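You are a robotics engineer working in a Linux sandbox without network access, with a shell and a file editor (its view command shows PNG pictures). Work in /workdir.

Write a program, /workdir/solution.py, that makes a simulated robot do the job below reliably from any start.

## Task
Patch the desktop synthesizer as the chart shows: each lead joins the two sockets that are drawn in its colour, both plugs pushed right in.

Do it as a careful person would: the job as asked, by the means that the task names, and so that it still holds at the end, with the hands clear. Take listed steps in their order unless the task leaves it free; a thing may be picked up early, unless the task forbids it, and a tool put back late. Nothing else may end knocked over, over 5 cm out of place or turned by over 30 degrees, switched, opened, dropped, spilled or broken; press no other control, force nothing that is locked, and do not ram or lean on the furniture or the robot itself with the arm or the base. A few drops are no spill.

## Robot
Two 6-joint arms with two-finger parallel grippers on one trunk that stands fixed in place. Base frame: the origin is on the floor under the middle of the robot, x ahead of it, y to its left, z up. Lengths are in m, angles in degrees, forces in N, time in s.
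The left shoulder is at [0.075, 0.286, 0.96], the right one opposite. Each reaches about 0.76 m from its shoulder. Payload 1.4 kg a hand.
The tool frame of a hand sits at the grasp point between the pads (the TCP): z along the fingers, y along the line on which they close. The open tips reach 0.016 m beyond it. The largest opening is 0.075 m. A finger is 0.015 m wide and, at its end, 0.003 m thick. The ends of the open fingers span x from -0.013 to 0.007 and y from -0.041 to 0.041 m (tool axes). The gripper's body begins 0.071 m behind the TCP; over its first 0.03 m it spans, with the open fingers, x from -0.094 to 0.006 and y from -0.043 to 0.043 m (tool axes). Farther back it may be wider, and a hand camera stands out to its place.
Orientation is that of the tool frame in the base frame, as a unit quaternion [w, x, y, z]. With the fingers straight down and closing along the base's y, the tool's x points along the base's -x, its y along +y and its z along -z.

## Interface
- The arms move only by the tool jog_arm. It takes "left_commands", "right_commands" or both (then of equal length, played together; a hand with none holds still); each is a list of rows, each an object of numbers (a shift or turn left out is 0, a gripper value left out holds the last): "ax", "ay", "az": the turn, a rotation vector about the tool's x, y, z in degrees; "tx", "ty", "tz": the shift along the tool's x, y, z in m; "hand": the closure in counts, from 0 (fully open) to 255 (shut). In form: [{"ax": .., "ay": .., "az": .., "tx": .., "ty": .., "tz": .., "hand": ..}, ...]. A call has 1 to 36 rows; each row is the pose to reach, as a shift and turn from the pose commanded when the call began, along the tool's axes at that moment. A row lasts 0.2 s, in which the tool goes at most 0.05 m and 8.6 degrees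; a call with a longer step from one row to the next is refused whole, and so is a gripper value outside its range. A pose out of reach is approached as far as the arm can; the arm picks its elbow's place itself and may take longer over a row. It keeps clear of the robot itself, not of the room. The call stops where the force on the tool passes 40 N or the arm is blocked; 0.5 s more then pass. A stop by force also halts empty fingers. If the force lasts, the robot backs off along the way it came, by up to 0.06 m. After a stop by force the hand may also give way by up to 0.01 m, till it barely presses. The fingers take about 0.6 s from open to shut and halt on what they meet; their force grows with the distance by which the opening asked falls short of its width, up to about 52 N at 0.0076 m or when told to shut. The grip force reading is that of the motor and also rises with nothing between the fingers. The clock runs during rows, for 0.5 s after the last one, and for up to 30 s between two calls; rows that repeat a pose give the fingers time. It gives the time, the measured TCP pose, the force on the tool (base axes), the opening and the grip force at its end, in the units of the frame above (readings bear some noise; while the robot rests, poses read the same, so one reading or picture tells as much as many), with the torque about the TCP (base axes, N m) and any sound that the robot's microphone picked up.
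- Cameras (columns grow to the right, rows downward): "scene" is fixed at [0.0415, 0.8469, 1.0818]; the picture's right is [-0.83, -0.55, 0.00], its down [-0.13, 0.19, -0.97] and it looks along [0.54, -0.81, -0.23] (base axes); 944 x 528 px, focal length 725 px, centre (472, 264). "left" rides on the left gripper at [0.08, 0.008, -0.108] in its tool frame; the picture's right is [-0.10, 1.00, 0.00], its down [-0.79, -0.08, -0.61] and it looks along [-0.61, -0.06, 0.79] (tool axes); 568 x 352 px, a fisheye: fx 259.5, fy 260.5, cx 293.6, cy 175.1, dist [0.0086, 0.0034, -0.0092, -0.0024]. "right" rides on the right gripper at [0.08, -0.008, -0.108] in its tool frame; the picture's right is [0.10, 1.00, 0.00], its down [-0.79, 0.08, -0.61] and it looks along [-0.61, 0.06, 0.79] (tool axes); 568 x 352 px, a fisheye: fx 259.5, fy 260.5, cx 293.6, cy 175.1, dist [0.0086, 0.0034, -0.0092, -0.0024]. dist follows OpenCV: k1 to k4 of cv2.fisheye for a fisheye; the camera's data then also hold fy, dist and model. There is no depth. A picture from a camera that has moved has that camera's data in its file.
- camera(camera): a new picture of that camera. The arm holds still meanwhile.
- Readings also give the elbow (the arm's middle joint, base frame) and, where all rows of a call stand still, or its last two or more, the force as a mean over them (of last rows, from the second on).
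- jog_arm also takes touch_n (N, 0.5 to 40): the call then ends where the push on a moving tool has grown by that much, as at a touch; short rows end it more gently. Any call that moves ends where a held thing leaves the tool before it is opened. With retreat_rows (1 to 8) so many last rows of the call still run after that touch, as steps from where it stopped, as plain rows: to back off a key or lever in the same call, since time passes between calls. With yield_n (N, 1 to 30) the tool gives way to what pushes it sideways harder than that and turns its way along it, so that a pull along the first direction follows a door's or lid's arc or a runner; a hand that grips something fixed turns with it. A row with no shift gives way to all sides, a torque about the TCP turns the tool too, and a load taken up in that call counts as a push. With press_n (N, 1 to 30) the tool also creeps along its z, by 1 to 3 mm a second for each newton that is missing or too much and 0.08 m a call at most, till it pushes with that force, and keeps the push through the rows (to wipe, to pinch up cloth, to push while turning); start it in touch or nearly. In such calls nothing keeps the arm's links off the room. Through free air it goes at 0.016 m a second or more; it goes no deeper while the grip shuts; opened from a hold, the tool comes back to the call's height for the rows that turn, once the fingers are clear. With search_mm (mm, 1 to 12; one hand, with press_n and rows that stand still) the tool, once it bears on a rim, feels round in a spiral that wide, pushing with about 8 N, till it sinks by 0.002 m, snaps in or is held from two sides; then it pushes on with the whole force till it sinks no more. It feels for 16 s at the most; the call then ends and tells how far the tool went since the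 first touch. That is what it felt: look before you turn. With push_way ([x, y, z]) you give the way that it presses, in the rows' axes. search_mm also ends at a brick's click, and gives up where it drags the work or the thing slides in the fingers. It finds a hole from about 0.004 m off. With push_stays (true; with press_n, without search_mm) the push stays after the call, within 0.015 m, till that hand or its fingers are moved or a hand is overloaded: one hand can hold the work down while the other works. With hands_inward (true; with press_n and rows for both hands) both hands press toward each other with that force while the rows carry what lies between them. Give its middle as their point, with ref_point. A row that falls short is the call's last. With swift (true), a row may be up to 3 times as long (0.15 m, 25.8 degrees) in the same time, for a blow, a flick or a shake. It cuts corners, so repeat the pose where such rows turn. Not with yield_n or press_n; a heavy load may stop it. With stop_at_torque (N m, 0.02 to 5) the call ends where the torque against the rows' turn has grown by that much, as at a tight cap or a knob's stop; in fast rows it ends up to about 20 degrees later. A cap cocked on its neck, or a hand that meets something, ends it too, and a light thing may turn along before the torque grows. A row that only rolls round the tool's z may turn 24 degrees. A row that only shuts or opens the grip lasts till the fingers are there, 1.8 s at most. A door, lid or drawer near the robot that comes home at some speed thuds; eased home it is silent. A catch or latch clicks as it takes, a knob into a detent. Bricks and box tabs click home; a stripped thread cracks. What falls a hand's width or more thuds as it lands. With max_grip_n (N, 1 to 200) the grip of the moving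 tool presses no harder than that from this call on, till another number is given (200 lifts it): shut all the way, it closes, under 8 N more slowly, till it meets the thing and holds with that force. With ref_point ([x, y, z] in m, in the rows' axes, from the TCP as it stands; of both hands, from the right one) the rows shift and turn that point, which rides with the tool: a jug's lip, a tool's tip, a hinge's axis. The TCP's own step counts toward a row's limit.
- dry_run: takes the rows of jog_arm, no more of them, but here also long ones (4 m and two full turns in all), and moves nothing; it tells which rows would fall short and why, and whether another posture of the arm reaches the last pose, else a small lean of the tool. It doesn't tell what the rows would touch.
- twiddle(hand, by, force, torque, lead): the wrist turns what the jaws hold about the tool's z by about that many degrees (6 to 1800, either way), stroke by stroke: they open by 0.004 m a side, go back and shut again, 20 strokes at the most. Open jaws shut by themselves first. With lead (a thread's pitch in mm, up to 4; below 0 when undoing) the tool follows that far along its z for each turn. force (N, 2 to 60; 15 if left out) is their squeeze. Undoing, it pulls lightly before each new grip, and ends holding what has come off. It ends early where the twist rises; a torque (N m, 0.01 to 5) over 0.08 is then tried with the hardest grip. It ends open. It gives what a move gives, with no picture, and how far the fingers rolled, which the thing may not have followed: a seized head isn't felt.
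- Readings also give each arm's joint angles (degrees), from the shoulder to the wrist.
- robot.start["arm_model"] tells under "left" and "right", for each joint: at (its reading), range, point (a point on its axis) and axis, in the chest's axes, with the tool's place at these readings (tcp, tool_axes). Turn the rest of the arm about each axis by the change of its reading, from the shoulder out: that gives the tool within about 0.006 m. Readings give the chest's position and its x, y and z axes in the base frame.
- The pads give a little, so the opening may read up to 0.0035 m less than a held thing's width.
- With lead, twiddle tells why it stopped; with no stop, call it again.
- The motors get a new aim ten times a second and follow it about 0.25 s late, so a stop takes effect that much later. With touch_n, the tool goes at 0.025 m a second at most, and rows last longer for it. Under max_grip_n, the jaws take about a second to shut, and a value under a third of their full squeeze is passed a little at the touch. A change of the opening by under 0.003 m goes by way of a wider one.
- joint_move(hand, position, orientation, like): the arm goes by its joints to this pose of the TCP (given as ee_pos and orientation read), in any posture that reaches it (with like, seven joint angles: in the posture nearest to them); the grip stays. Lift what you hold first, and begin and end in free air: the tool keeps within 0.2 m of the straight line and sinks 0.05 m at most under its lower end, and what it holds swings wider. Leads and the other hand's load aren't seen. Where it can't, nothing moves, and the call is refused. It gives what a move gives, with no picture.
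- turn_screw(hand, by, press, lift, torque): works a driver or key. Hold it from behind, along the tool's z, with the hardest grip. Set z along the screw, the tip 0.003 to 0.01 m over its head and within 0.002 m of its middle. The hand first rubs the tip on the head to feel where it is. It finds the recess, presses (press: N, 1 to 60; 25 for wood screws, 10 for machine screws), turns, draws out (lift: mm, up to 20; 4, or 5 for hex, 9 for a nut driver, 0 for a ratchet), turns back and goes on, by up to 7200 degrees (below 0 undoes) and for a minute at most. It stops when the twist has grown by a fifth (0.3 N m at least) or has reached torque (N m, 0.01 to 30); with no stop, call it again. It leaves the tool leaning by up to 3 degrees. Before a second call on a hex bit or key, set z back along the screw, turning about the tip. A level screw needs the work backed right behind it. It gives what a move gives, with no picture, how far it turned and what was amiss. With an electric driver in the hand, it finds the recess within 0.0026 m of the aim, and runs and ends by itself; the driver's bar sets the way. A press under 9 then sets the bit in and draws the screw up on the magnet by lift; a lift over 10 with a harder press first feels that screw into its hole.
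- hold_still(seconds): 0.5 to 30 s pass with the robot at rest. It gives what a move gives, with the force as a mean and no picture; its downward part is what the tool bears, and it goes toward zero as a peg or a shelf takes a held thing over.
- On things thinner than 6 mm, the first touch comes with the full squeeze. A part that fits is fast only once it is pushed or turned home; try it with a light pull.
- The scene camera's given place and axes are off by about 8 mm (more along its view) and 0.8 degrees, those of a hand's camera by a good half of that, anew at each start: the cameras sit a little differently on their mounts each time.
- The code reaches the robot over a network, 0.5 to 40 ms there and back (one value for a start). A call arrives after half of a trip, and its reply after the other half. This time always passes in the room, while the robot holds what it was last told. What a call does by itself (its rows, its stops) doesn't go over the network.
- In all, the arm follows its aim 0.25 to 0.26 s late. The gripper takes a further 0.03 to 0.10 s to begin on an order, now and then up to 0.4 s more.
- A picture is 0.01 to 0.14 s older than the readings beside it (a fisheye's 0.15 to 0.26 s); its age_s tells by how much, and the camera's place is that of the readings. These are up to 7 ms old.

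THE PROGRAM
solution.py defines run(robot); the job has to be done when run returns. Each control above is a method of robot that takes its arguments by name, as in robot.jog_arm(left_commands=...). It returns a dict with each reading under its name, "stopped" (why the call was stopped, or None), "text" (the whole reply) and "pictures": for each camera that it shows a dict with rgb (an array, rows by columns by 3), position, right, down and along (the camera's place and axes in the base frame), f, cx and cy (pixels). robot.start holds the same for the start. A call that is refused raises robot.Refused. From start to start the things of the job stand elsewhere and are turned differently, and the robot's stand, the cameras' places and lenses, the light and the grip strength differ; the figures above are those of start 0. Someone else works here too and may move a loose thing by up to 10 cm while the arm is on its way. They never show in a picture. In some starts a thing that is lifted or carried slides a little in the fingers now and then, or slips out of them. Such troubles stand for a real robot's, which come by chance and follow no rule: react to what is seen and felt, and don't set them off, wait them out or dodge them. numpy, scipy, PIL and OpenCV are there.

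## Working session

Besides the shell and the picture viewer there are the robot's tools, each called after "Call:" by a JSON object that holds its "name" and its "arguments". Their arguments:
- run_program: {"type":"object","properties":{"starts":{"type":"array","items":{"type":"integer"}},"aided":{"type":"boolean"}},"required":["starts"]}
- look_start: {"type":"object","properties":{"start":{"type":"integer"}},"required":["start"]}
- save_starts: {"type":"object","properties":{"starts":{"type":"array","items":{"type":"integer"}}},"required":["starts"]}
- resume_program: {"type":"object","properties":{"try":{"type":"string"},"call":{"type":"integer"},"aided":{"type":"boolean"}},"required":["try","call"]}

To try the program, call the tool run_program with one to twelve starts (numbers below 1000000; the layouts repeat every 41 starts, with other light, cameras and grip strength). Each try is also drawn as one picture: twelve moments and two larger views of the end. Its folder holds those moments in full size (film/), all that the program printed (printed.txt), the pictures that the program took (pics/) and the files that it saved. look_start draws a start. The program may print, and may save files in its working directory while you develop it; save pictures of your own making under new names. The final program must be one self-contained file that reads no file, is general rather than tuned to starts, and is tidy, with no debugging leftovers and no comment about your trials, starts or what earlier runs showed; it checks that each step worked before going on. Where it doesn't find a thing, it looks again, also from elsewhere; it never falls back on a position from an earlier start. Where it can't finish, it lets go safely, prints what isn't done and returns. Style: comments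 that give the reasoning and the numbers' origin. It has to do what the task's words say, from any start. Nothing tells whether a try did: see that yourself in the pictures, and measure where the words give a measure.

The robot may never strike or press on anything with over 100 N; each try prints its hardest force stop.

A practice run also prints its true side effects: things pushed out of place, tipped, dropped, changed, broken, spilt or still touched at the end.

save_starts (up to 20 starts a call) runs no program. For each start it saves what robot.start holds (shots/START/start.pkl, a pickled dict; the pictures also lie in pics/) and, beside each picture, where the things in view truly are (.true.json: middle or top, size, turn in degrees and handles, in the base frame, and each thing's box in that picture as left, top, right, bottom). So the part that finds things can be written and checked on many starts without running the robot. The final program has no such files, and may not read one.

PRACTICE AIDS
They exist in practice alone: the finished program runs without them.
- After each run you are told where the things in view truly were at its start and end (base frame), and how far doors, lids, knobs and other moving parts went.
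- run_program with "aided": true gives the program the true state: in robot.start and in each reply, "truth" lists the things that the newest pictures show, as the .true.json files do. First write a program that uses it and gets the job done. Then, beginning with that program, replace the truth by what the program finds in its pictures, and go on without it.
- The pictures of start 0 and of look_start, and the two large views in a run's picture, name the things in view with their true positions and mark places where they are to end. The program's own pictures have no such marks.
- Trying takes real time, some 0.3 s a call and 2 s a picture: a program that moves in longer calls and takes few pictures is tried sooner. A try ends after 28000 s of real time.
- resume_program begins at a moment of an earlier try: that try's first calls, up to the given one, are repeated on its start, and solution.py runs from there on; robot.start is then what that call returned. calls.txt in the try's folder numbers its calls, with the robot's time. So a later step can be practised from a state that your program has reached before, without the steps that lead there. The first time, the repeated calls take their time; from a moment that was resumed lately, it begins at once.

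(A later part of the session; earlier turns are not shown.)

```bash
cd /workdir; cat src/b_panel.py dev/harness.py dev/build.sh dev/full.py dev/q.sh dev/brief.py dev/p.sh dev/pv.py dev/ck.sh dev/state.py; ls runs | tail -5; ls runs/*39* | head -30
```

```text
# ---------------------------------------------------------------- the synthesizer's panel
# Panel frame: origin in the middle of its face, x to the player's right, y to the back.
# The figures are the instrument's own, measured on rectified pictures of it.

CASE = np.array([0.168, 0.085])      # half length and half depth, wooden cheeks included
CASE_HEIGHT = 0.040
FACE_X = 0.159                       # where the cream face meets the cheeks
BAND_X, BAND_Y = 0.1532, (-0.0178, 0.0347)    # the dark stripe behind the outputs
SOCKETS = np.array([[(i - 3.5) * 0.037, y, 0.0005] for y in (0.007, -0.049) for i in range(8)])


def panel_edges():
    """Points on the panel's printed edges, each with its normal toward the bright side."""
    lines = [((-0.145, BAND_Y[0]), (0.145, BAND_Y[0]), (0, -1), 30),
             ((-0.145, BAND_Y[1]), (0.145, BAND_Y[1]), (0, 1), 30),
             ((-0.150, -CASE[1]), (0.150, -CASE[1]), (0, 1), 20)]
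    for s in (-1, 1):
        lines += [((s * BAND_X, -0.012), (s * BAND_X, 0.030), (s, 0), 6),
                  ((s * FACE_X, -0.078), (s * FACE_X, 0.075), (-s, 0), 12)]
    points = np.vstack([np.linspace((*a, 0), (*b, 0), n) for a, b, _, n in lines])
    normals = np.vstack([np.tile((*normal, 0.0), (n, 1)) for _, _, normal, n in lines])
    return points, normals


EDGE_POINTS, EDGE_NORMALS = panel_edges()


class Panel:
    """Where the synthesizer stands."""

    def __init__(self, centre, yaw):
        self.centre, self.yaw, self.R = np.array(centre, float), yaw, turn(UP * yaw)
        self.table = self.centre[2] - CASE_HEIGHT

    def world(self, local):
        return self.centre + np.asarray(local) @ self.R.T

    def local(self, world):
        return (world - self.centre) @ self.R

    def gap(self, world):
        """Level distance of points from the case; negative above it."""
        d = np.abs(self.local(world)[..., :2]) - CASE
        return np.linalg.norm(np.maximum(d, 0), axis=-1) + np.minimum(d.max(-1), 0)


def search_panel(view, near, reach, yaws, count):
    """Coarse search: the view, laid flat at the panel's height, is correlated with the
    pattern of cream face, dark stripe and dark surround. Returns the best few places."""
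    cell, size = 0.004, 0.2
    grid = ground_grid(near, reach + size, cell)
    seen = sample(cv2.GaussianBlur(view.log, (0, 0), 1.2), view.pixel(grid))
    seen = np.where(np.isnan(seen), np.nanmedian(view.log), seen).astype(np.float32)
    scores = []
    for yaw in yaws:
        x, y, _ = np.moveaxis(ground_grid(np.zeros(3), size, cell) @ turn(UP * yaw), -1, 0)
        face = (abs(x) < FACE_X) & (abs(y) < CASE[1])
        band = (abs(x) < BAND_X) & (y > BAND_Y[0]) & (y < BAND_Y[1])
        knobs = (x > -0.065) & (x < 0.14) & (y > 0.055)
        used = (abs(x) < CASE[0] + 0.002) & (y < CASE[1]) & (y > -CASE[1] - 0.008) & ~knobs
        score = cv2.matchTemplate(seen, (face & ~band).astype(np.float32), cv2.TM_CCOEFF_NORMED,
                                  mask=used.astype(np.float32))
        scores.append(np.where(np.abs(np.nan_to_num(score, nan=9)) <= 1, score, -1))
    scores, half, found = np.array(scores), round(size / cell), []
    for _ in range(count):
        i, r, c = np.unravel_index(scores.argmax(), scores.shape)
        found.append(Panel(grid[r + half, c + half], yaws[i]))
        scores[:, max(r - 8, 0):r + 9, max(c - 8, 0):c + 9] = -1
    return found


def find_edges(view, pixel, reach, visible):
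    """The strongest dark-to-bright step within `reach` px of each visible edge point."""
    at = pixel(EDGE_POINTS)
    along = unit(pixel(EDGE_POINTS + np.cross(EDGE_NORMALS, UP) * 1e-3) - at)
    normal = along[:, ::-1] * [1, -1]
    normal *= np.sign(((pixel(EDGE_POINTS + EDGE_NORMALS * 1e-3) - at) * normal).sum(1))[:, None]
    steps = np.arange(-reach - 3, reach + 3.1, 0.5)
    strips = (at[:, None, None] + normal[:, None, None] * steps[:, None]
              + along[:, None, None] * np.arange(-2, 3)[:, None, None])
    profile = sample(view.grey, strips).mean(1)
    steps = steps[3:-3]
    place, _ = peaks((profile[:, 6:] - profile[:, :-6]) * (1 - 0.3 * (steps / (reach + 3)) ** 2))
    ratio = (profile[:, 6:] / profile[:, :-6])[np.arange(len(at)), np.round(place).astype(int)]
    found = np.flatnonzero((np.nan_to_num(ratio) > 1.35) & visible)
    return found, (at + normal * (steps[0] + place / 2)[:, None])[found], normal[found]


def find_holes(view, pixel, reach):
    """Open sockets: a 4 mm spot that is darker than its nut nearly all the way round."""
    ring = np.array([heading(a) for a in np.arange(12) * np.pi / 6])
    steps = np.arange(-reach, reach + 0.1, 0.5)
    shifts = np.stack(np.meshgrid(steps, steps), -1)[:, :, None]
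    found, places = [], []
    for k, hole in enumerate(SOCKETS):
        inner = sample(view.log, shifts + pixel(hole + np.vstack([ring[::2] * 0.0012, 0 * UP]))).mean(-1)
        outer = sample(view.log, shifts + pixel(hole + ring * 0.0035))
        score = np.nan_to_num(outer.mean(-1) - inner)
        at = np.unravel_index(score.argmax(), score.shape)
        inside = 0 < min(at) and max(at) < len(steps) - 1
        if inside and score[at] > 0.15 and np.sort(outer[at])[1] - inner[at] > 0.08:
            found.append(k)
            place = peaks(np.array([score[at[0]], score[:, at[1]]]))[0]
            places.append(pixel(hole) + place / 2 - reach)
    return np.array(found, int), np.reshape(places, (-1, 2))


def track_panel(view, panel, prior_cov, reaches, x=np.zeros(6)):
    """Fits the camera's pose to the panel's edges and holes, from the correction x on (turn
    about the camera, shift; world axes). Returns the correction, its information, and the share
    of the visible panel that agrees with it; None for that share if too little is visible."""
    def projection(x):
        R, C = turn(x[:3]) @ view.R, view.C + x[3:]
        return lambda local: view.pixel(panel.world(local), R, C)

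    def residuals(x):
        pixel = projection(x)
        return np.r_[((pixel(EDGE_POINTS[edges]) - edge_at) * normals).sum(1),
                     (pixel(SOCKETS[holes]) - hole_at).ravel()]

    prior_info = np.linalg.inv(prior_cov)
    visible = view.shows(view.C + (panel.world(EDGE_POINTS) - view.C - x[3:]) @ turn(x[:3]))
    if visible.sum() < 18:
        return x, prior_info, None
    holes, hole_at = np.zeros(0, int), np.zeros((0, 2))
    for reach in reaches:
        edges, edge_at, normals = find_edges(view, projection(x), reach, visible)
        if reach <= 5:
            holes, hole_at = find_holes(view, projection(x), reach)
        x, info = robust_fit(residuals, x, prior_info, [max(0.6, reach / k) for k in (1.5, 2.5, 4, 6)])
    fits = np.abs(residuals(x)) < 0.8
    edges, holes = edges[fits[:len(edges)]], fits[len(edges):].reshape(-1, 2).all(1).sum()
    # The long edges also fit a panel that is shifted along them, so the ends count apart.
    groups = [EDGE_NORMALS[:, axis] != 0 for axis in (0, 1)]
    view.counts = [(int(g[edges].sum()), int((g & visible).sum())) for g in groups], int(holes)
    return x, info, min((g[edges].sum() + holes + 1) / ((g & visible).sum() + 2) for g in groups)


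def find_panel(view, near, reach, yaws, heights=(0.0,)):
    """The panel as this view alone places it, within `reach` of `near`; or None."""
    prior, best = np.diag([2 * DEG] * 2 + [3 * DEG] + [0.015] * 3) ** 2, (0.7, None)
    for height in heights:
        for panel in search_panel(view, near + UP * height, reach, yaws, 1 + int(reach / 0.07)):
            x, _, share = track_panel(view, panel, prior, (18, 9, 4, 2.5))
            if share is not None and share > best[0]:
                best = (share, Panel(view.C + (panel.centre - view.C - x[3:]) @ turn(x[:3]), panel.yaw - x[2]))
    return best[1]


# ======== development harness
import pickle, traceback, time, copyreg
np.set_printoptions(precision=3, suppress=True, linewidth=200)
class Spy:
    Refused = Exception
    def __init__(s, robot):
        s._r = robot; s.start = robot.start; s.n = 0; s.truth = robot.start.get('truth'); s.Refused = robot.Refused; s.pics = 2; s.last = {}
    def __getattr__(s, k):
        if k.startswith('_'): raise AttributeError(k)
        def f(**kw):
            r = getattr(s._r, k)(**kw)
            if k=='dry_run':
                s.n += 1
                if 'every row is in reach' not in r['text']: print('   |#%d dry'%s.n, r['text'][:150].replace('\n',' '))
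                return r
            s.n += 1; s.last.update(r)
            if r.get('truth'): s.truth = r['truth']
            for l in r['text'].split('\n'):
                if not l.startswith(('t:', 'left_', 'right_', 'chest', 'taken', 'stops so far', 'left joints', 'right joints')): print('   |#%d' % s.n, l[:300])
            return r
        return f
    def __reduce__(s): return (dict, ())
def things(spy, name):
    T = spy.truth; T = T['things'] if isinstance(T, dict) else T
    return [t for t in T if name in t['name']]
def run(robot):
    spy = Spy(robot)
    try: experiment(spy)
    except Exception: print('\n'.join(l for l in traceback.format_exc().split('\n') if l.strip(' ~^'))[-500:])
    save()
    print('calls', spy.n); print(' ' * 2500)
#!/bin/bash
# build.sh [experiment.py]: src parts (+ development harness) -> solution.py
cd /workdir
if [ -z "$1" ]; then cat src/[a-z]_*.py > solution.py; else cat src/[a-z]_*.py dev/harness.py dev/log.py "$@" > solution.py; fi
python3 -c "import ast;ast.parse(open('solution.py').read())"
def experiment(robot):
    instrument(robot,STEPS,('insert',))
    Job(robot).run()
#!/bin/bash
# q.sh RUN [first [count]]: one line for each step
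for d in /workdir/runs/$1*; do echo "== $(basename $d)"; python3 /workdir/dev/brief.py $d | tail -n +${2:-1} | head -n ${3:-90} | cut -c1-${W:-330}; done
import sys,re
out=[]; last=''
def add(t):
    if not out: out.append('')
    out[-1]+=' '+t
sq=lambda t: re.sub(r'\s+',' ',t).replace('[ ','[').replace(' ]',']').strip()
rnd=lambda t: re.sub(r'-?\d+\.\d*',lambda m:'%d'%round(float(m.group())),t)
for l in open(sys.argv[1]+'/printed.txt'):
    l=l.rstrip(); t=sq(l)
    if not t or re.match(r'(red|yellow|green|blue|purple) \[|chart',t) or re.search(r'dry |heard: snap|hover|reached|^tilt|stops so far',t): continue
    m=re.match(r'#\d+ ([lr]\d+) ',t)
    if m:
        mm=re.search(r'(\[.*\]) tilt (\d+) lean (-?\d+)',t); last=m.group(1)+(rnd(mm.group(1))+'t%s/%s'%mm.group(2,3) if mm else '')
        if 'OFF' in t: add('OFF:'+m.group(1))
        continue
    if re.match(r'#\d+ plug_in',t): out.append(t.replace('plug_in ',''))
    elif '!! plug_in' in t: continue
    elif '!!' in t: add('{'+last+'} '+t[:90]); out.append('  ')
    elif re.match(r'#\d+ (stage|lay|overview|put_down|pick|tip_up|insert)',t):
        w=t.split(); add({'stage':'ST','lay':'lay','overview':'ov','put_down':'DOWN','pick':'pick'+w[2][0],'tip_up':'{'+last+'} tip','insert':w[0]+'ins'+(w[-1] if w[-1]!='0.00' else '')}[w[1]]+(w[4]+w[5] if w[1]=='pick' else ''))
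    elif t.startswith('held'):
        m=re.match(r'held (\[.*?\]) \[(\S+) .*score (\S+)',t); add('{%s} h%s%s s%s'%(last,rnd(m.group(1)),rnd(m.group(2)),m.group(3)[1:]))
    elif t.startswith('touch'): add('T'+re.search(r' (\S+)\] tip',t).group(1))
    elif t.startswith('landed'): add('L'+rnd(t[7:]))
    elif t.startswith('pushed'): w=t.split(); add('P%s%s%s'%(w[1],'+' if w[2]=='True' else '-',rnd(w[-1][:-1])))
    elif t.startswith('depth'): add('d'+re.search(r' (\S+)\]',t).group(1)+'f'+rnd(t.split()[-1]))
    elif t.startswith('|#'): add('<'+re.sub(r'stopped in row \d+ \((left|right) hand\): |; the commanded.*|approached as far as the arm can','',t[1:])[:70]+'>')
    else: out.append('  '+t[:150])
print('\n'.join(o for o in out if o.strip()))
#!/bin/bash
# p.sh RUN [first [count]]: the printed logs, trimmed
for d in /workdir/runs/$1*; do echo "== $(basename $d)"; cut -c1-${W:-150} $d/printed.txt | grep -v '^ *$' | grep -v -E '^(red|yellow|green|blue|purple) \[|dry |^  File|^    (try|return|raise|r=|self\.|arm\.|reply|job\.)' | tail -n +${2:-1} | head -n ${3:-80}; done
from hv import *
E=entries([sys.argv[1]],None); k=float(sys.argv[2]); n=int(sys.argv[3]); ims=[]
for w in sys.argv[4:]:
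    for e in E:
        if e['tag'][0][0]+str(e['tag'][1])==w:
            im=cv2.imread(e['file'])[:300,40:530]; im=(255*(im/255.)**.75).astype(np.uint8); im=cv2.resize(im,None,fx=k,fy=k,interpolation=cv2.INTER_AREA)
            cv2.putText(im,w,(4,16),0,.55,(0,255,255),1); ims.append(im)
sheet(ims,n,'/workdir/tmp/a.png')
#!/bin/bash
# ck.sh RUN N -> dev/state.py
cd /workdir; python3 - "$1" "$2" <<'PY'
import sys,glob,base64,pickle
b=pickle.load(open(glob.glob('runs/%s*/ck.pkl'%sys.argv[1])[0],'rb'))[int(sys.argv[2])]
open('dev/state.py','w').write('STATE=%r\nSTATE_N=%s\n'%(base64.b64encode(b),sys.argv[2]))
PY
STATE=b'eJztnQkgFP8XwHexG0XppEv3L92lO7szjk5KKpXqX+4suRKFKIQoHbIqnSpdlEpyxM4ohVIkKUpJrkS5ElL5W9+ve9fNtvIUu3PsvM9733fMd2d2rfncYvsQCUxx5l0pI0d35pUzVKdb0cWd+fS0tprQaRXLpY31wRIDNX0tOo3XmaxvuFPHQJu+mS4uT5AnyvPK88mT5Mlazjzbp9OdBxmY6huZT1XRMDTWmqpvqmeio2ZsrGZOdxZUMdbSMDTYYWJsqmFCd6U7kyq3pDv3MNAEm7jS5Qn2dFmiOn0/fXXFixPlyfZ0mpAzSdPE3EiLuQvP1nl0J0ewlteZSKErKCjIlVdI5S95ggld3Ul2+kGGbIB4cSb6xevP3TViL9Cnf0bExxBL0ankyU4/RxehGfnKD6J/laBqOXfEDr/IROkVuzmT9XT0dUx20GmCtD5MNWh9q5WQ53Gg0wY7yao+tb/lPcGLL3TvNY1dj8fzS009OWME0bUEzxf3HB5vTpCaf3b1xcXJF9DvBTkuMoY16+FftGr9pU/35+95yy8F9wut2h8oYmSoY8BGEV6gyFGVmPSEvPs+qEaah2G0RBxqNXye9kKdr2iQ/lqrvMF30Xk31umkrnmJBorZZ68K/IbGB1447m6Io/rIzt1jsqNRx+/v3tjsKEQ98cVXnHzi0GFzqQKZSXfQypcxLESv8QT6PHaORw9mv745POoyei1cfq6TdAFq8a10bcydODRrW7gn6dYd1Li0T1bArXxgQT41M63G1SbUkxdJTLfl4hGMZBWNqHRUhRgzfrFBJlq1vqXL95PODIjSz0RtNYRT70al46cvLjxU8GAXajzJ7IP8TBU0KcTj6LJ79ihFi6TuUJ4L1OYxms5CaV77SpVF+594MPjC+xdogpfxaSe1O2jkTuz8kGlVu65muWsV79KvL19++1jBt3ff+Dm9E03QXslXbJadVsE9pDVPSHwzQc2/pWQaVOjx+asyNcXXHr9ZNGb3gcAt6IGeI6WLA+zxPI2LTD3xyoMRzVgcayBQ89q7P7OWhY01wWcNmucem2iNHz9hfOFitg16hPo6+o3OGfyZRNLxHvnXcPl+5XHeZtfxrE13eR4L2jFKH+4p3vjTiTo2wURkqXh/jHdUVtLjN7swh1Nii8vLHBH7l8fUxxZMxhb9dOOZILQVd11+PTwpRg23m7bi7Xv1VehiyzKHBV9W41qTBm31PKuOrnAaNyP80UL80t2VopMzTuDhi8MUE3WdUR2Tix8VTW2B2Xg1DHeyYpEfWGk3mUghAiHK9uj31TJ5SOmwV0naas8wf5me035FvcUslxCGpKqmIKmXlN4dpgcjbrcZWeGHMpBFFwZG75L8FqL7G71ZNiuTcsd+hm3P37aMXe8uHTH2SGIUaaDRp/USGEGPvq4cvekqdYXfpQD+UQHYlJ7OHl7lV7EZFj8WZqb5YyuvhfZOvHgSWXv7HkX+yRGsSOrPi6GvT2Eqg78/D+zvj2wxXnLrtkk88urkvZKjm59isWJAvyAE21/Wtz+a33PnSPNsEu6T8UN+2P1S7Mu+aekTFr1GHoTdWSRaEIh90BoYciK3NESAEF90RJXMWPt7rlNiwjFG/s1t/Hl8z6hrEn8dzGaMRmjxuwesv8RgICQbTPH8K8Tf3V1CNy0BkxyzXWTYlWBkyTfyfMtCL+T81glJ/U28kDIe3aKiEndEe50A5aNkNiaa+UkpsNQV8x6XMiE6Ow9Bof3uQ/2+HJEc/SF6NLrZzdp/ZL8h+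JOBBP3nSmcxB97cM0t4P2K+wyyVPU6RqFNkzZat250a8s3l4Fp89XkqLu/uaEUroqaKZd1/c00EO+Sr6CtHDKWm2K/6HD0vEgn0PkZ1/IAjPa9tTX6nFYrR7gXO6PHFDZtocIVxYfYJRG3YC6deURaI7iHeg2RKHrK8NEL/Kj0BO59SVNpDpxCxgP6dnAnsJwf12/B8apqc8ChU5/d/lPW277A9//MlWkXFI7MJ43Kdk3ND/vdhgvZkNR5qkKNQSar7BYaP9+8d5UQCVn5aUX9UERGb3s8yrJ/xCUaC+Wy6qmAGZnRMefF//W9jsyK8e9oPD8TOv51+yMTQDlEcTc5bEHwfO0q/3jtfxB5b7tP3cBQlGJvgGDfw4Y43yCxVv0AfXSKuAscfagf8u7QfsF8g1G/fr7nOv91SkP75ZRrE/Hgk9rinF2XBbUpK8Uob/pmuIWse+8aGhcsyDoQukacsvM9YN3ZcHw3vIoZhYVqk0zMbhtXAm6Pjz71CCPFp/Wf3vIz9iL7ERzodiUTPuqpx65AFVqCdNuOdujciTlnnFGzqhvxvoJVqXNA97Jy10QnHQDNs0YrtKwY8wJEwGB99cDD+/KB/VaD9VkP9nNMWfXIs5kHHJm11d75yhzKJ0sc+DM+kpMdpLZDafZCRvF2nfPrrNMa4QnxiRupXxpvBG3XpgrcZ7sIHEkfwP0PWeanoZmy4gEkbLhUbr1aMiJ7ju39+gxw2QS32+4mQh8hv8elxOh72mNkLXrepHy4gxf0uK7+zfIkMPTZ9/TuJcIwfxq8/jI9dcPz5l4+t9K/FCWA/gWSgX9CIAe8u/ChEzg59uH+RKK9kj+13RRaIHJPcn/5svkz/l8GCT6bqrXkvTVm5QCuR3ztV8udmC97ryYEh3wqfZgTfukuRfBSkLS/qR3n6pfToQcp5CkWseK2InE2IOPXcsxuqN0JKU0fv+W2eTLn1/UOfiftCQgqoQmsuFduEjIf5ZTyM3/kyID7mw/G3Lg/4N0sS2O8I1K9KX+3EOWdXoI+DDW+amh82I1IsV0XtuD5MnOKy7dmXJJtYSfIlEUlqr5chuf1+XrX8GE25cSBZAne7ReExv/deX+NkCKN03iUxfs+QC0uOjX5lfC7krvuO2EMT4ihbr76zm8L3knIjJRJ9kJcVEgnznwLML0OPgfiNh/ExD46/Yujf3kbAfougfu4koO/XHwZ3o26HhmyiSQnw2ewKuVZQgg/Xypa0DO81EhdWoko+mLEzJlWDqvB0yCiX4B2MpaKpY19Tx1NtgyKX9hssQP39Cz0h+n45w2XxMtqyPdupC3+cmqw4dBfDJXXvy9lGBtSJMD8r+ID8Zw7zyxEYv2MegPgIgePPCPp3O7RfPNTP8XPwW6a+I472wodeE2J4bClYOeNQTEjJ85uqWtGO1BHj/Qb29j9O3b7l/RizR5GMLf0S/9Nys6W+tpf9b3CGEUN9sgPB0OsYI2LmnR9r5W9SsdQfvQU0ohhXB3l43s5MpLpqgvoxH+bnezD/fYX5RQXGrzqMDx44/n4rAv8qmAL7bTsC9LsSYfaUqa/XA7TIYU5v6siU4u+ftd5RP09cbf9H+hcjX/aa17qVbxnojw2TvhOvUL+ZyUzKLrtAffDqxqar815TR2ycLEe89JtxZJCiiJj/B8aa0yoflJwJiD6sbxawfjyE+VmhP8h/l2B++QLj99d8EB+FcPzFqpdW+vcOtN8dqN/ZAcKV46Fo7FqxmOUeDMoPQVvJ9y7UpwJTGJpn7RlHHiW8Wfp8K9Xms2ZgL+EdjH0+Pj2TpK0Z+hR8vtzJC9TcjPm56XEHqLqjfp+P5qUz5GD9tYX1zdYB1A8hC5Cfq/Lfc5hfomH8HoXxcQeOv4hXwL+9oP2q9DtNzDBPvpSErJc2zoz87Y2sS17j2ccrFrH0/X632NMNMz44os/USXcRg9AMY5eldETV6IniNqX72Ka524J+RN/BhHo/1n/SNxwZDfsDd1h/N3mB+ibpAuqHahzIz3HXQf5LKwD5xRzG7/dQEB/FcPzFQP8aQPu5yQD9sC19lTZMSkau7DurP2L5PqzswJPUuSVe2JXhZpsFnlgjphty7+WIXcUSsu/87jvPBSO/nrJK9+1RLFxh6or4n6FYqDnoX2aOA/2BFKy/H2F9E44B9UMB5mcemP/GwfyCwPjVhfHBvxCMv5fQv+rQfrOhfsF7xa7IK5UgCy+9UpPd6IqFEm23WRIfIe4/FYV8kp2QYZZJ/JkzLmLLTcM++d9yx/LO5MoR7Y8gP66C/qrsK+hfJvuB/mB9Iqi/MbNBfRtAB/XjTDbIz2/MQP6zg/lFCsbviSIQHwgcf37Qv7+g/RSgfkUro64PfeSMbKPzF+GPDbFjm5V01W7txIr34jSbu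zbIBSL6c919K2TVa2/b4tO2iMQd0P9lwf5qkyHoXy7C/iAH1t+JsL4RYf3Q/gnys+t9kP8+7QP55SWMX3sYH3vh+OsN/RsM7SdwDOiH+eciM6+fRCbvF14TMF4D2WajkDlyzVFM7bnW9bLFDthY5ZQYykN3ZBcK+lMFXtD/+Q4F/dUz2L+US4L+YPtoUH9nwPpGhPXjOczPe2D+C4f5xQbG7yccxMdlOP5kfwH/WmwB9ku3AfpJTHSbPVj6FLLzT8AIj8v7sAFvDVAswhrblEYeEaF6DlGE/bMe7E93w/6PdAv0V+Nh/1IE+4MlaaD+7oD17QisH3azQH5eA/PfcphfxsP4jfkC4sNyNxh/WtC/26H9PKF+vhknFhZ8fo5kS+x6e2DkfuTzy35jwnj9MG3Y3x9NAf2zNexPZ8H+b5s56K9+wP7lchHoDx7B+isN69vQNFA/lsP8LJEJ8t8KmF9Wx4P49YPxUUYA44/xDPj3dBKw36CZQD/Rlz37jngZhiwfdXE78ug+ZuoOzj/8YH9vCPvnkbA/fbYc9H9nYX+1ZA7oX4Jhf7AG1t94WN82wvpxHebnWCGQ/+xgfhkJ43fAGxAfp9eD8dc7A/h3UBywXyDUj0fUa+XF8AwEnLpuZzUtAE5dp4eafR6TyfcEjzCeUrYpPgv1Z7ybeWxJAZq8cb2Ah81n1OybkORFoWJ0dtRM0RsiceBkmLSLpmOixea8fZAzz9ZZNfNEtCGsZokErQXJsgS7fBnC8CiZytfsYWikZcCc2FqC2vUjhRAvGTiTthoaa7A7DHN6AMw7DAh9/owpOfgpd6ZkASV51XT0GwF/byH8ODorAncWGdLPCv2CDuC3/liwrABFDxE3kx5/RveqC331XlCMqhX83nAy+yUE1zc0NTBpdNbBRsLiYNDAQNzW/aP1tslZuORoj40GDqm4YHpBD693uWj/exE/o4Xv4pLuKZJEw5v4IutdZ+guk3HT4C+jXc6k4lOkhYdQlmVVnquzJ5+aO6AoUdMP3e9zSy4nYi/6n8v9CVPmBVdq6UA33U93JhnraNOYc4g0Piu6OI1M20vrUX/OkCbA3j574heuGXg2AvU3lUpVJwWhX3TvTUk+8xP9bx91NL/gj+ppvWTnpY9uBkUAfcU4PX9HG9fYDFi678PI3ad90LtbJMNOzIzDqybuhJ+kJaYr+6Fo+KfUwcUv8aqJO9nna3IGxN1Hy26VDZX1eolvHyr0ccrRQlQtdqpS6KHXqNjgUVtS9WPwQWVR356EFaIzcncl6vRORH15tYJn7I3GsenuE0XdCtAdVw6N8D72GjWPjXzaRzMG1w0xcRXlKwA2m9yKOTuUsHhutLhRBN5D7O7IPaa51XNwLV3+60PcmZ2mubiu+7tZYyrWy1n4yG4V24rbrcbNs/zXoO5j7UynlVujET+/SvvDuTDaTPbj0ubo5VnbwuJQ4TPPxSdSYvA3l4yoPd+ACTvagsbihrDikf+viiNIFLwo2Td3Lep78PC3Y+FrUF8fjY3KamvRyU8yyu9VkKtkGK7N+GONykUmjVvtvganb5j1J6BCQ1uh/BoNpdnP1Z0z3nDe8fteVE5uwDbpa644zdhwtpvRDlwitg9D75sreoYwnqE0/zJq9CTSU2miOm67VpY+6Ls548GEjGydgIXY5mBqiZPwKcT+tKtD6HkpLLO01ODEl2n4OFKEXtqEmahxuusmscHG6CDCcEdNbC4uLHVxtHYPaVzs3Ngnk5Tl0Unp+4tiz63HI2/vkiDd18J1BsgIm0S44S6vhQ4HPDyAnuz58Uf/EmPAsbSJebqXcjrzC3n7oWaDkw8d35+BZE3suWG4vgCeJvYyzyOCH50zUeZltMgDbGHvjfs0lEnogoMCvFPGDGS4WESP2KYSwMjvse2wjuUEhGfYkaTJgY8YQ64cNeilcBlz3mseSV3LQMxWCt+M+82DXjI6St43JQXTElGO230hE7GTehU9288PucLzIf3wygREalGUuOuQAwjp26tlL76UI7S5soJDz5RiwYkbNts4JmEkqF/GrvNnyrUmoAeKtO1Ebo3C57y0Y4QGC+BzeDbbBB57jnitW/946u/PSOhtfHbAqYSQbRI950yzu88wSRY0I/vOQoz8Cg3GjM1kSJ3+tYTx+io2Xm7Q0Uz5w9izT6kTrKTDEQUfz9lxJ99hXzbsFn8beRq5feTL/uyZt5FzsyiEYQmnkI/85/9oebohRPQMvnxnDqYsIykZFvUTC317Rs4hURCNhvbbB/WT3G31tofAbHT2n7Mr8w6Mx52o5Zqny/OxhbOfnzEg8OLjhhlrrFMODUlIc6emvI2jSvZa56h6Yy1G0c1L/ZpFwDxKvq8jGT5Gdo43/rioMAD77/I+xRml6diYwiLL4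rHPkDuuEif2eH/EpHx7+FobeWLKFpvLpTbhGMGA335MLA2LLGFMvfEpESv3dfAIyyKishFBBwdL5iPx0L/9oP0koH6rNl8j3H48DX1UhuoEBmQjUjqqG0efJaDrX+wIfmWaRiHlm34dqfyWoTfyhn2SwWIkIFq9GHNIpr5Qsti4JzUYk505cLLF2wAkx2mDlNPlL4jdCJpCzKQ0TPXIFm9X+TRkeh+RUt9CP2S6UOiynD5hiGqgJn/oYk/E7s2iyf3GlSFCm8elF0qnYxEPn+BnHvXFBSeB8RcH/RsJ7ZcE9Vu1cN/4DYu+ImLZU6KmS71EimZbK08QLqD0jF32KGqNB+O7ZchI8bD+iBvPfyoqY8KpDlTq7V0bgjBSid6ddzwayIGwp4t6yWRgCw4FRFwJOo4lr3G+KBkfjykmLdD/JqeCZQhKmGuaMjC956XCzssdkGKJ/IlT8EdYzqw5pz598EV8lE+MollHYPNgfAxZD8bfVOhfCrSfKtTPL2vL8/+97426JfrcmvAgg7LHr2TnfRk/hjb9janjxnGIzan9o2j7fKhrtSMW+zseRATO0nqUqd7FhJ6m0fPd8pAXe4z40D8JmMxW4dhpZYVYxt5tF847XkXm2eSfEc24ioxxsNx/qfQYstPklU/4qO/Il5WXR0mG5WHnhDV9UySfYO8OgPi9dAXEx9dVYPypvgX+LYb265UE9Kua91oaE/ztgsHd4HebyvWlVs+gnHzrv/36pJzgP7tGfwuILaUoBXiaLFn6iVJ0Du+9Iyc3hJG68bnP4diQ99ozFQVzH4aETZu39pCyJ2Vu0qyeE83DQo5Jvf3fyZFOFGl1MXdZchxlhaLF5Vl7fELKxY6L/5rzIsR0N8gvSTNB/L5OB/HhCcefCfRvDrRf7gug30ChvpX6kk9GfiiJGcmw2ZfquFklLCT5iMhP+Rsa1J6iqsN+HjZjLKQF795gbMVQuNcrmmpjz5iX3u9e7sz9DIXUkltWVvrUQSa8QXOSNjIIYwf3zFu6lRFrqrr2uvVVRnLxjDfmqDv1iN+d9wqXGVQXmP9QmF/Ke4L4JcD4wOH4++MK/Gv8P2A/CtRvZsJwS6a+s5/GXRtQ9j/G2UeRXsT+qdTDq0SUDy/8yNgSdPjeeP8CanjmzLxjB75TybsfLj/54Sf1u+S9XviVeEbwKid+hZcxVOGLY6n0PY+p02/JyCXk8yMrij/vSbg8DHv2PelxnOFg7PRwkJ+Pw/xHhvlFFMavAQHER+IJMP6uZQP/DoH2Gw31m3PBLZGpb8Hz/nxWqx4xBpAUcgb0j6X2dzK9cM7gFUOHHJk0zOcVY08w49lJF39GBuWPSnrvQ9Tzx4braC69zjibcGDTYvHbVPktF9Ifr7jGwEMyYg0TGVTH+JzMi08/My5eAvXj8XGQn98UgfwXpgjyizSM38FGID6um4Hx95AO/LsqDNhvVBTQb/07RUd0UT7y4UCx+SDlk8iwF2mfT0kHY4fE19+jLKZj10hexPJET2zK1TlWl1ZsQjY/TF+gfc4Fsysod0oO10Y8t93jlctxxXIKAkQNgj0QvoNUgTmD6Mh5WN+GLQX1Yz/Mz4USIP9N+QHyizCM3/8CQXxIDwXjr99q4N/90H4XoH7Zvfpk7LmXj0xUWjrkpsAt5EiQoMTqxSeRmyMHWWDE80hpj8mDXYJ0sSm3t9g9otshStqly1arrsM8Mt3Ufy7xQsY8E/44XuMalkx9++f9tHOYPay/abC+nYL1g3IA5GdjmP/GwfxyEcbvQXUQH3GBYPytdwT+XQPt1x/q5/u0bKCuHBGlHnBJXqQQg4kbyTzhIX5BghxuPMxIvYKUofeMbmm+Rn7KH5mq+9sWK7jIOy10WSGifl+pnPHpK/bivFS0iokfJg37A+tboP7+B+tbtBioH2P2gvz83ArkvxtpIL/E3AXxu/cziA8DOP4iJkD/QvtNPgj009yd9+Xeiq+I7FwlNxGUgU0ffKC/59YQjLGusOh+pCe2YLej+Ly9d7D/BJOi8e3xGP8DPaOFSgHIoFTe0x9JUdg22L/c3Aj6g0JYfx1hfXsN60dVftakgfxnmQryiyCM31/3QXz8guOvyr9jof2M5gD9li9JOCie8wu5cc5O8cGc88hWEdWksncxiLI4wndzrQVGOVm2PyD8NbLAVaBHj0UvsKkJltZzXBmYKOyvaEdB/yJ1F/QHSr1B/RX9Bepbwh5QP8Kng/y85BPIf5YUkF+8YPymXgfxsZIfjL/5+4F/J0L7CZ8H+k13W+DtceQkQtC94WpgvRchGAr8vqFuii3s8X5tus0N5ORHEaGs3laYkain1lTNE0gA7P8+wv7qBexfVGF/EALrryasbwKwfiQZgvw8COa/IBeQX6xh/A6F8VECx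98Q6N9d0H7WOkA/T1/lg+Nc7yAEmSHeHpkrsFNjfz/Sd45EbN2QRVSeMMzEfuWa9NijmOpC0J9aC4D+j2AO+qvPAaB/Wf4M9AdvYP0NhPXtAawfxEsgP1vA/BcO84vzVhC/52B8qMHx5zEF+FcK2s8a6ic1S+uFrN55hKBuVeAQugojmJT6MEodMal9m49PLDyF/PkK+udQBPSnt2H/ZwP7qz4zQf+yDfYHZFVQfxVgfcuA9aMU5udIPZD/QmB+yYLxawvjQxaOP1/o36PQflX6CTttfC6akY8kUX/r48NSsXsjDt1MlfiIqcD+fh3snwl3YX8K+z+j2aC/yof9i9k80B/0+QHqrzesb7dh/ej9HeTn0TD/UWB+EYbxKwbjYzocfzToX+sdwH6pUL85yt5Wkoe+ILojQtQVrJ5jOfD8Ixz29wNh/xwD+9M9sP+b2hf0V0uHg/5lOewPtIpA/T0O6xvVGdSPKwjIz17nQP4T/QTyy0IYv4oiID744fir8u97aL+LUL9jwqrjfw0jgNPjlewnY3i8Ji2akfABz9s5yN/FwRvVO2V3dnJRCbrkiu7ERRu+ozMUxSep7yxBB2hM/NB/jwM4eVzH+jR9s5OsIMGjr+zIbKKste2bytk3mtoS9O7MSqE1MusE5tcEQrdWClkKzLsRQitfQoe9+jvnBu+IK/mAexscCczecxMdv117Nu/vEnRYfIKLl8R31Eix0OaBcQlKSLBBHAZkV05b0owamy04oKJ1fUJQECo5/KCkweQsnHe17EChPal4X2x7lNPrXBT10FUPQf1QIdub2oH3b6H9Jl4fVHZTBpfNUbWPPpGKv6FPmpCzvKlZNr3LWQlrf91FKQ7niTwpVvjx7c9v5LjXnmUj79BSM9HSpFvRnfl2aGkZVF6rx2tcsWRzxUpzLT09w13MS/VoBGc+RT1T7cr1ZA0tAxPjxiY2s+w/a+duTkAnXg89Lfz6Ga5gP0v3neTn6iu9dFhd6VW1s0rsdm+/e7m4cE6vXkGyl/FM79uJ9ptC4QzmDualgfQlaA6f4PJbZzUrIGgE2kfmFOEn9i8ZQY5fITc7E93hZf0463/PcGN5fy35aUAfWhb7/YROiRztW56LnvgwrzA85TAOZ52sK/fLW4KmZPN7r7oaVKGEljNJ25hpwM3N0cd3Vn7+LvcE9IpM8GSNKQ+arc/mZd8O5TNy8VDF6VtT54U20Cen0Pb2j77XKvRRc+ZT1zPVap46T0vmbNU0zUTnGcmPGG0WgY8STDIpm9G0OgPKKK9ulOWiLrN/ZYwudcGX78jZsbT8NF6lTrpOH9udbmqV6pCNTI2N9LTAYGpSI8nvX9zi+iSiK5yWDsvb8qLZBvIrFB2cUp6LD9w65IsyZWcDA33VvDTi1O7jzRs1Sq/sbn42yUT10JsHscgX+Djy73ULpzetxFC9Vy9sinNR/2jBuUtDr+AqyQ7SK2TsasxiK+FybO4P5qgxrbCLmvG2inhz5l2zSInprr1qDnRnkpGagZYe8wpakmLloyZUfXv4fkn28hQUEer/TSQrDh0/YMrYbDgL78xrrraLTutZEewaanpqxnTXin1k+be6mQ1XQ3/hdIeK13Imrm70XYFdBwvNfzyMxD/K9JkkrVUz/wqf41Xr68/31pU8oA/JRE29YiToriASCExNkiV8+1B5KuzK1KRy7l+DpmZsUsmcVKFGzwolPsiT5Hs70HUJFfvI88n3qngozHxIlheqeDiS+ZAgz1+R1Jx59dWMmIbjV2IeZUXFE2bOIumpqTMN2oAxXz7fofJNH9MZtS8OtmR1cbBMyicCgdxZQqwnpLpCJtd5wu1Sn7ZxXm4HbkjbALhL+bdFvGSux2UNTK70Iwv/clrZdhCWvFAAZB1/c1LV9pEmgYHDuzQwuSpSIW+XImadseDKihxFqjJBF+FlAcyEI5NqfFw1xrsGL0vgSrjaW5Ch47sWLxn8qlxcx5kkuBW5KxCzy8914Yhdhrg+bq2KRK4DB43B9cQsaxKbDSv/cjkxq5pUi5gVHHcT18lXNX+qhCUcVxPXOBVwNsfF7JZyg9Qexax42Qm3Ezd41gxmrhQiua5DawU0213q1i4uk4YDuCZ1sd+Dy3mJDZfVbjGbsQv3CItOo6bf4mYwNlK706iia6QJ4X6pR1bTd9QuyV2IuIEz63u16wGzZa4qWF2Kl8xmurKBs7sOdCMurhfKnNa0HaVJYuYvQie+hdlhUuO1ppiZxMz/ZCI399jEerm4MQfXQHMvL7neCRIbIdXl5aTC7SR1mCAiqean6p0lZhRz7RkwlGrCZgqn9W2rEFsIzGl92y6sgPnYCaeVbRdpPjCnNW0vaQDctXHJZHJTHmYu4bSO7SwNkxZfV8tVdaWJLM1p9dpf6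gDX6T2I1W/7dyUhsgSu20xzvdSaq/sXgInk+if9jfNyO3B9mrpJq8oCXQeYlQsbpGZeXt6uAsxyzDbEZQqxiprTOrdJmgHMW184rXNbhHVWahSXu4lbB8zNzK0F5l7mJoDZ83ItchuAuZS5iSzdBZGJ9d9Qqt93kLsWMjjFrc3coNOqupmFe5FZnsdXv8XfEBie+NdAk2p+Mxd1pu7tKMSGk3j1kevefNdwLXcJC2Ceip+GXuZm5DqnAg1imAdILSi2vFyA3PDaBXbAPNXgtem5jZjI4kSvCWCI3QgzqwP9JYaA1xGyuKyyTgyzltobNE7817i+kqxqSJNqL2yYpauYWAA3HOK1D/JXjXVireuPmgBu6O/aC9gN60Yd3/lS28G1+pBGgRt4mIclcOWrNeJ3jghwJRneMFlvMVsPVzHXecZ206p/fwVxVdtMhjfY1RnUjQAzO5E6EcyCl2Wa4yRsNVjD26ya9HADtmbRcp64loPrnEi0GLi5uBwGru1fFmuA8uBzXpoP/9e5uN6tKuw2qgJm8SE3lYtbZgiOAtc8ZJ8zGwVuaABClQmaQ90JjPVQqh6S2FeJFgHX9nwzpHM4a7HUhmK3TYMYbgEwG/zqzTqJs5qlDhS7jWpn6Vr6t8DdjUgnkVaj1GZiTcyul24f3k52cc11DexvWWjs5IFAaDN3p2Cyuo2Q/cZNNR5AcfCH/XoOEhNZTuGAh60BriGresBqkosdb2fkaVa8tfvK1gJX8zY+rVcbn9TphYnYPOCmEVoGXG9zzvE2RK5Z2hKAvxW4PiuLe5xrmaEl+nMJcCObNJcC7tYC4M4kZjWgG3FxMzBawctZYGL9+ybrur85urcI9u8DJtf9VJamdW8x798AXJ+ZKc3KRq3h/cuBW0PEaeL6n7jCErjuDsTqz/vrAN6OBq4FxQqXHTGplRHKeeCmbwmuuyVcyMXAtdAbAa56RKwBZnka1BWAifVPGquAO0g4D0ysuSyNTKxOWl2AuBHg2p/G8g8B174Yr6sD13PzPwJcW7qBu4G7gbuBOY3cDcwx4E4i7gbmHHDnEHcDcxC4U4i7gbuBOxG4U94a7wZuX2Dy3/a+aYuAW0Bc9yh/EXFH8LI8UJcDbsaxuA64TTo2z8MdT9xm4GYdpZm03cAdIJ0DzJS/hLgbuMOA/5LC1A3MaeDOuPqhG7gbuF2A/44g/vuAO5iYs8AsbdBhrJXCYWBWyzuEs1raBtyyY7HbnXuAW3qwfx2Y9dIuDMzuYtV2h6wtbQJuqWoNX4DlrGZHcFYLp4FZSYeAVklLgDtgTHMbcGtc3Lz7RDpK2sjbCmAyZ4Hb3Gm17GhN3kNQeZwOwKyWFnm4HVxcKU3wduwnVbcVuDXE3A3cAcTtDllb2szbGmT2wK01YfOlPYDbuxx3BGe1tAS43VzcBPBfXYhbpSEHgVvE2yXGdDdwq4DbeUx3CCmUbuBW8XZR4PbzMLnuvp3I225X8bTwsPV2rHxU/RV77U9ZIy3i7QDgWo877fsT2wRMrK15C6QBbu1vUuwAyPrS6R6Gkz21hnbXB66Xq7gNuO2FqTOBm8nbMd9t2ZC6HcnYCEeBq6T6lTr+C0Cay9s53176N11+2BhwJ35QQ1ul2bzdwN3AXCHN5+0G5krgFvA2cVcLp0maKf8acEt4u4GhEP81YG5ycYt4u8KQ/ueA/7khTW6/xqNV19Z2DFJT0unAnB8YnQf89wRDxwOz37HyxTuFsq50GHDju9U6QCfCQmkTMCvipnbhNDBT2gu4Gax/BzBTWgdcTdxc1vrE3AncMtraxBxsXVo5puu8H9gi5JrduQu4OZdDN743twFzK3HrgZtxiX8XA27Th4xzDJgNdBtQuACYBfU/AAylPnAHfRnA3wPcUP45YG7/voeWyz8HzI3f2dJG6Qbu4rwdQMxpoCblnwNub2JO4zQt/xxwOxNzmqY58s8Btysxp1maJf8ab3sSc5qkudIN3NWB242Y0xzNln8OuJ2IOU3REukG7urA7ULMaYYWSTt8iyunEVos/xxwW4k5rX4r5F/jbRsxp3VvnfxzwK0n5rTirZZu4K4O3AxiVhtxWuu2SHN92WWAmyBmuSmHNG0vaS5uzcadr2P7Sgt4u4j8a7xsiDmtVIfKv8bb2Z91/xfIv8bbKY0F3YSu7iZLJFSKM9GCvgT9zEPt4yuRbLqfXvHPii7uzKOkSKcRdJlbVTylfaIJ0vrIE+zptL776avp4vJEed6KJ4OdZEVlVNNfjH6Xgs7gvzFso2YcOnvL/WWCPFko8yi68hX7L8F/zdpkNlFVTHdVxTMWLyTP61D5UktXqu98r68XiT/0n6djpZOLEqDA53jVekKjkgcOrVxxMN0VzCMOluX/asnUKxOlO1QctALRmY+mp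adJlyc2VIcPcI3cPcBnSYqFSfXBzjwaeduY5oIq6mTPiBD/UHkQB7qpA33q/wGVnK5a'
STATE_N=54
037_start4
038_start2
038_start5
039_start2
039_start5
runs/039_start2:
calls.txt
ck.pkl
film
film.png
log.pkl
moves.pkl
pics
printed.txt
solution.py

runs/039_start5:
calls.txt
ck.pkl
film
film.png
log.pkl
moves.pkl
pics
printed.txt
solution.py
```

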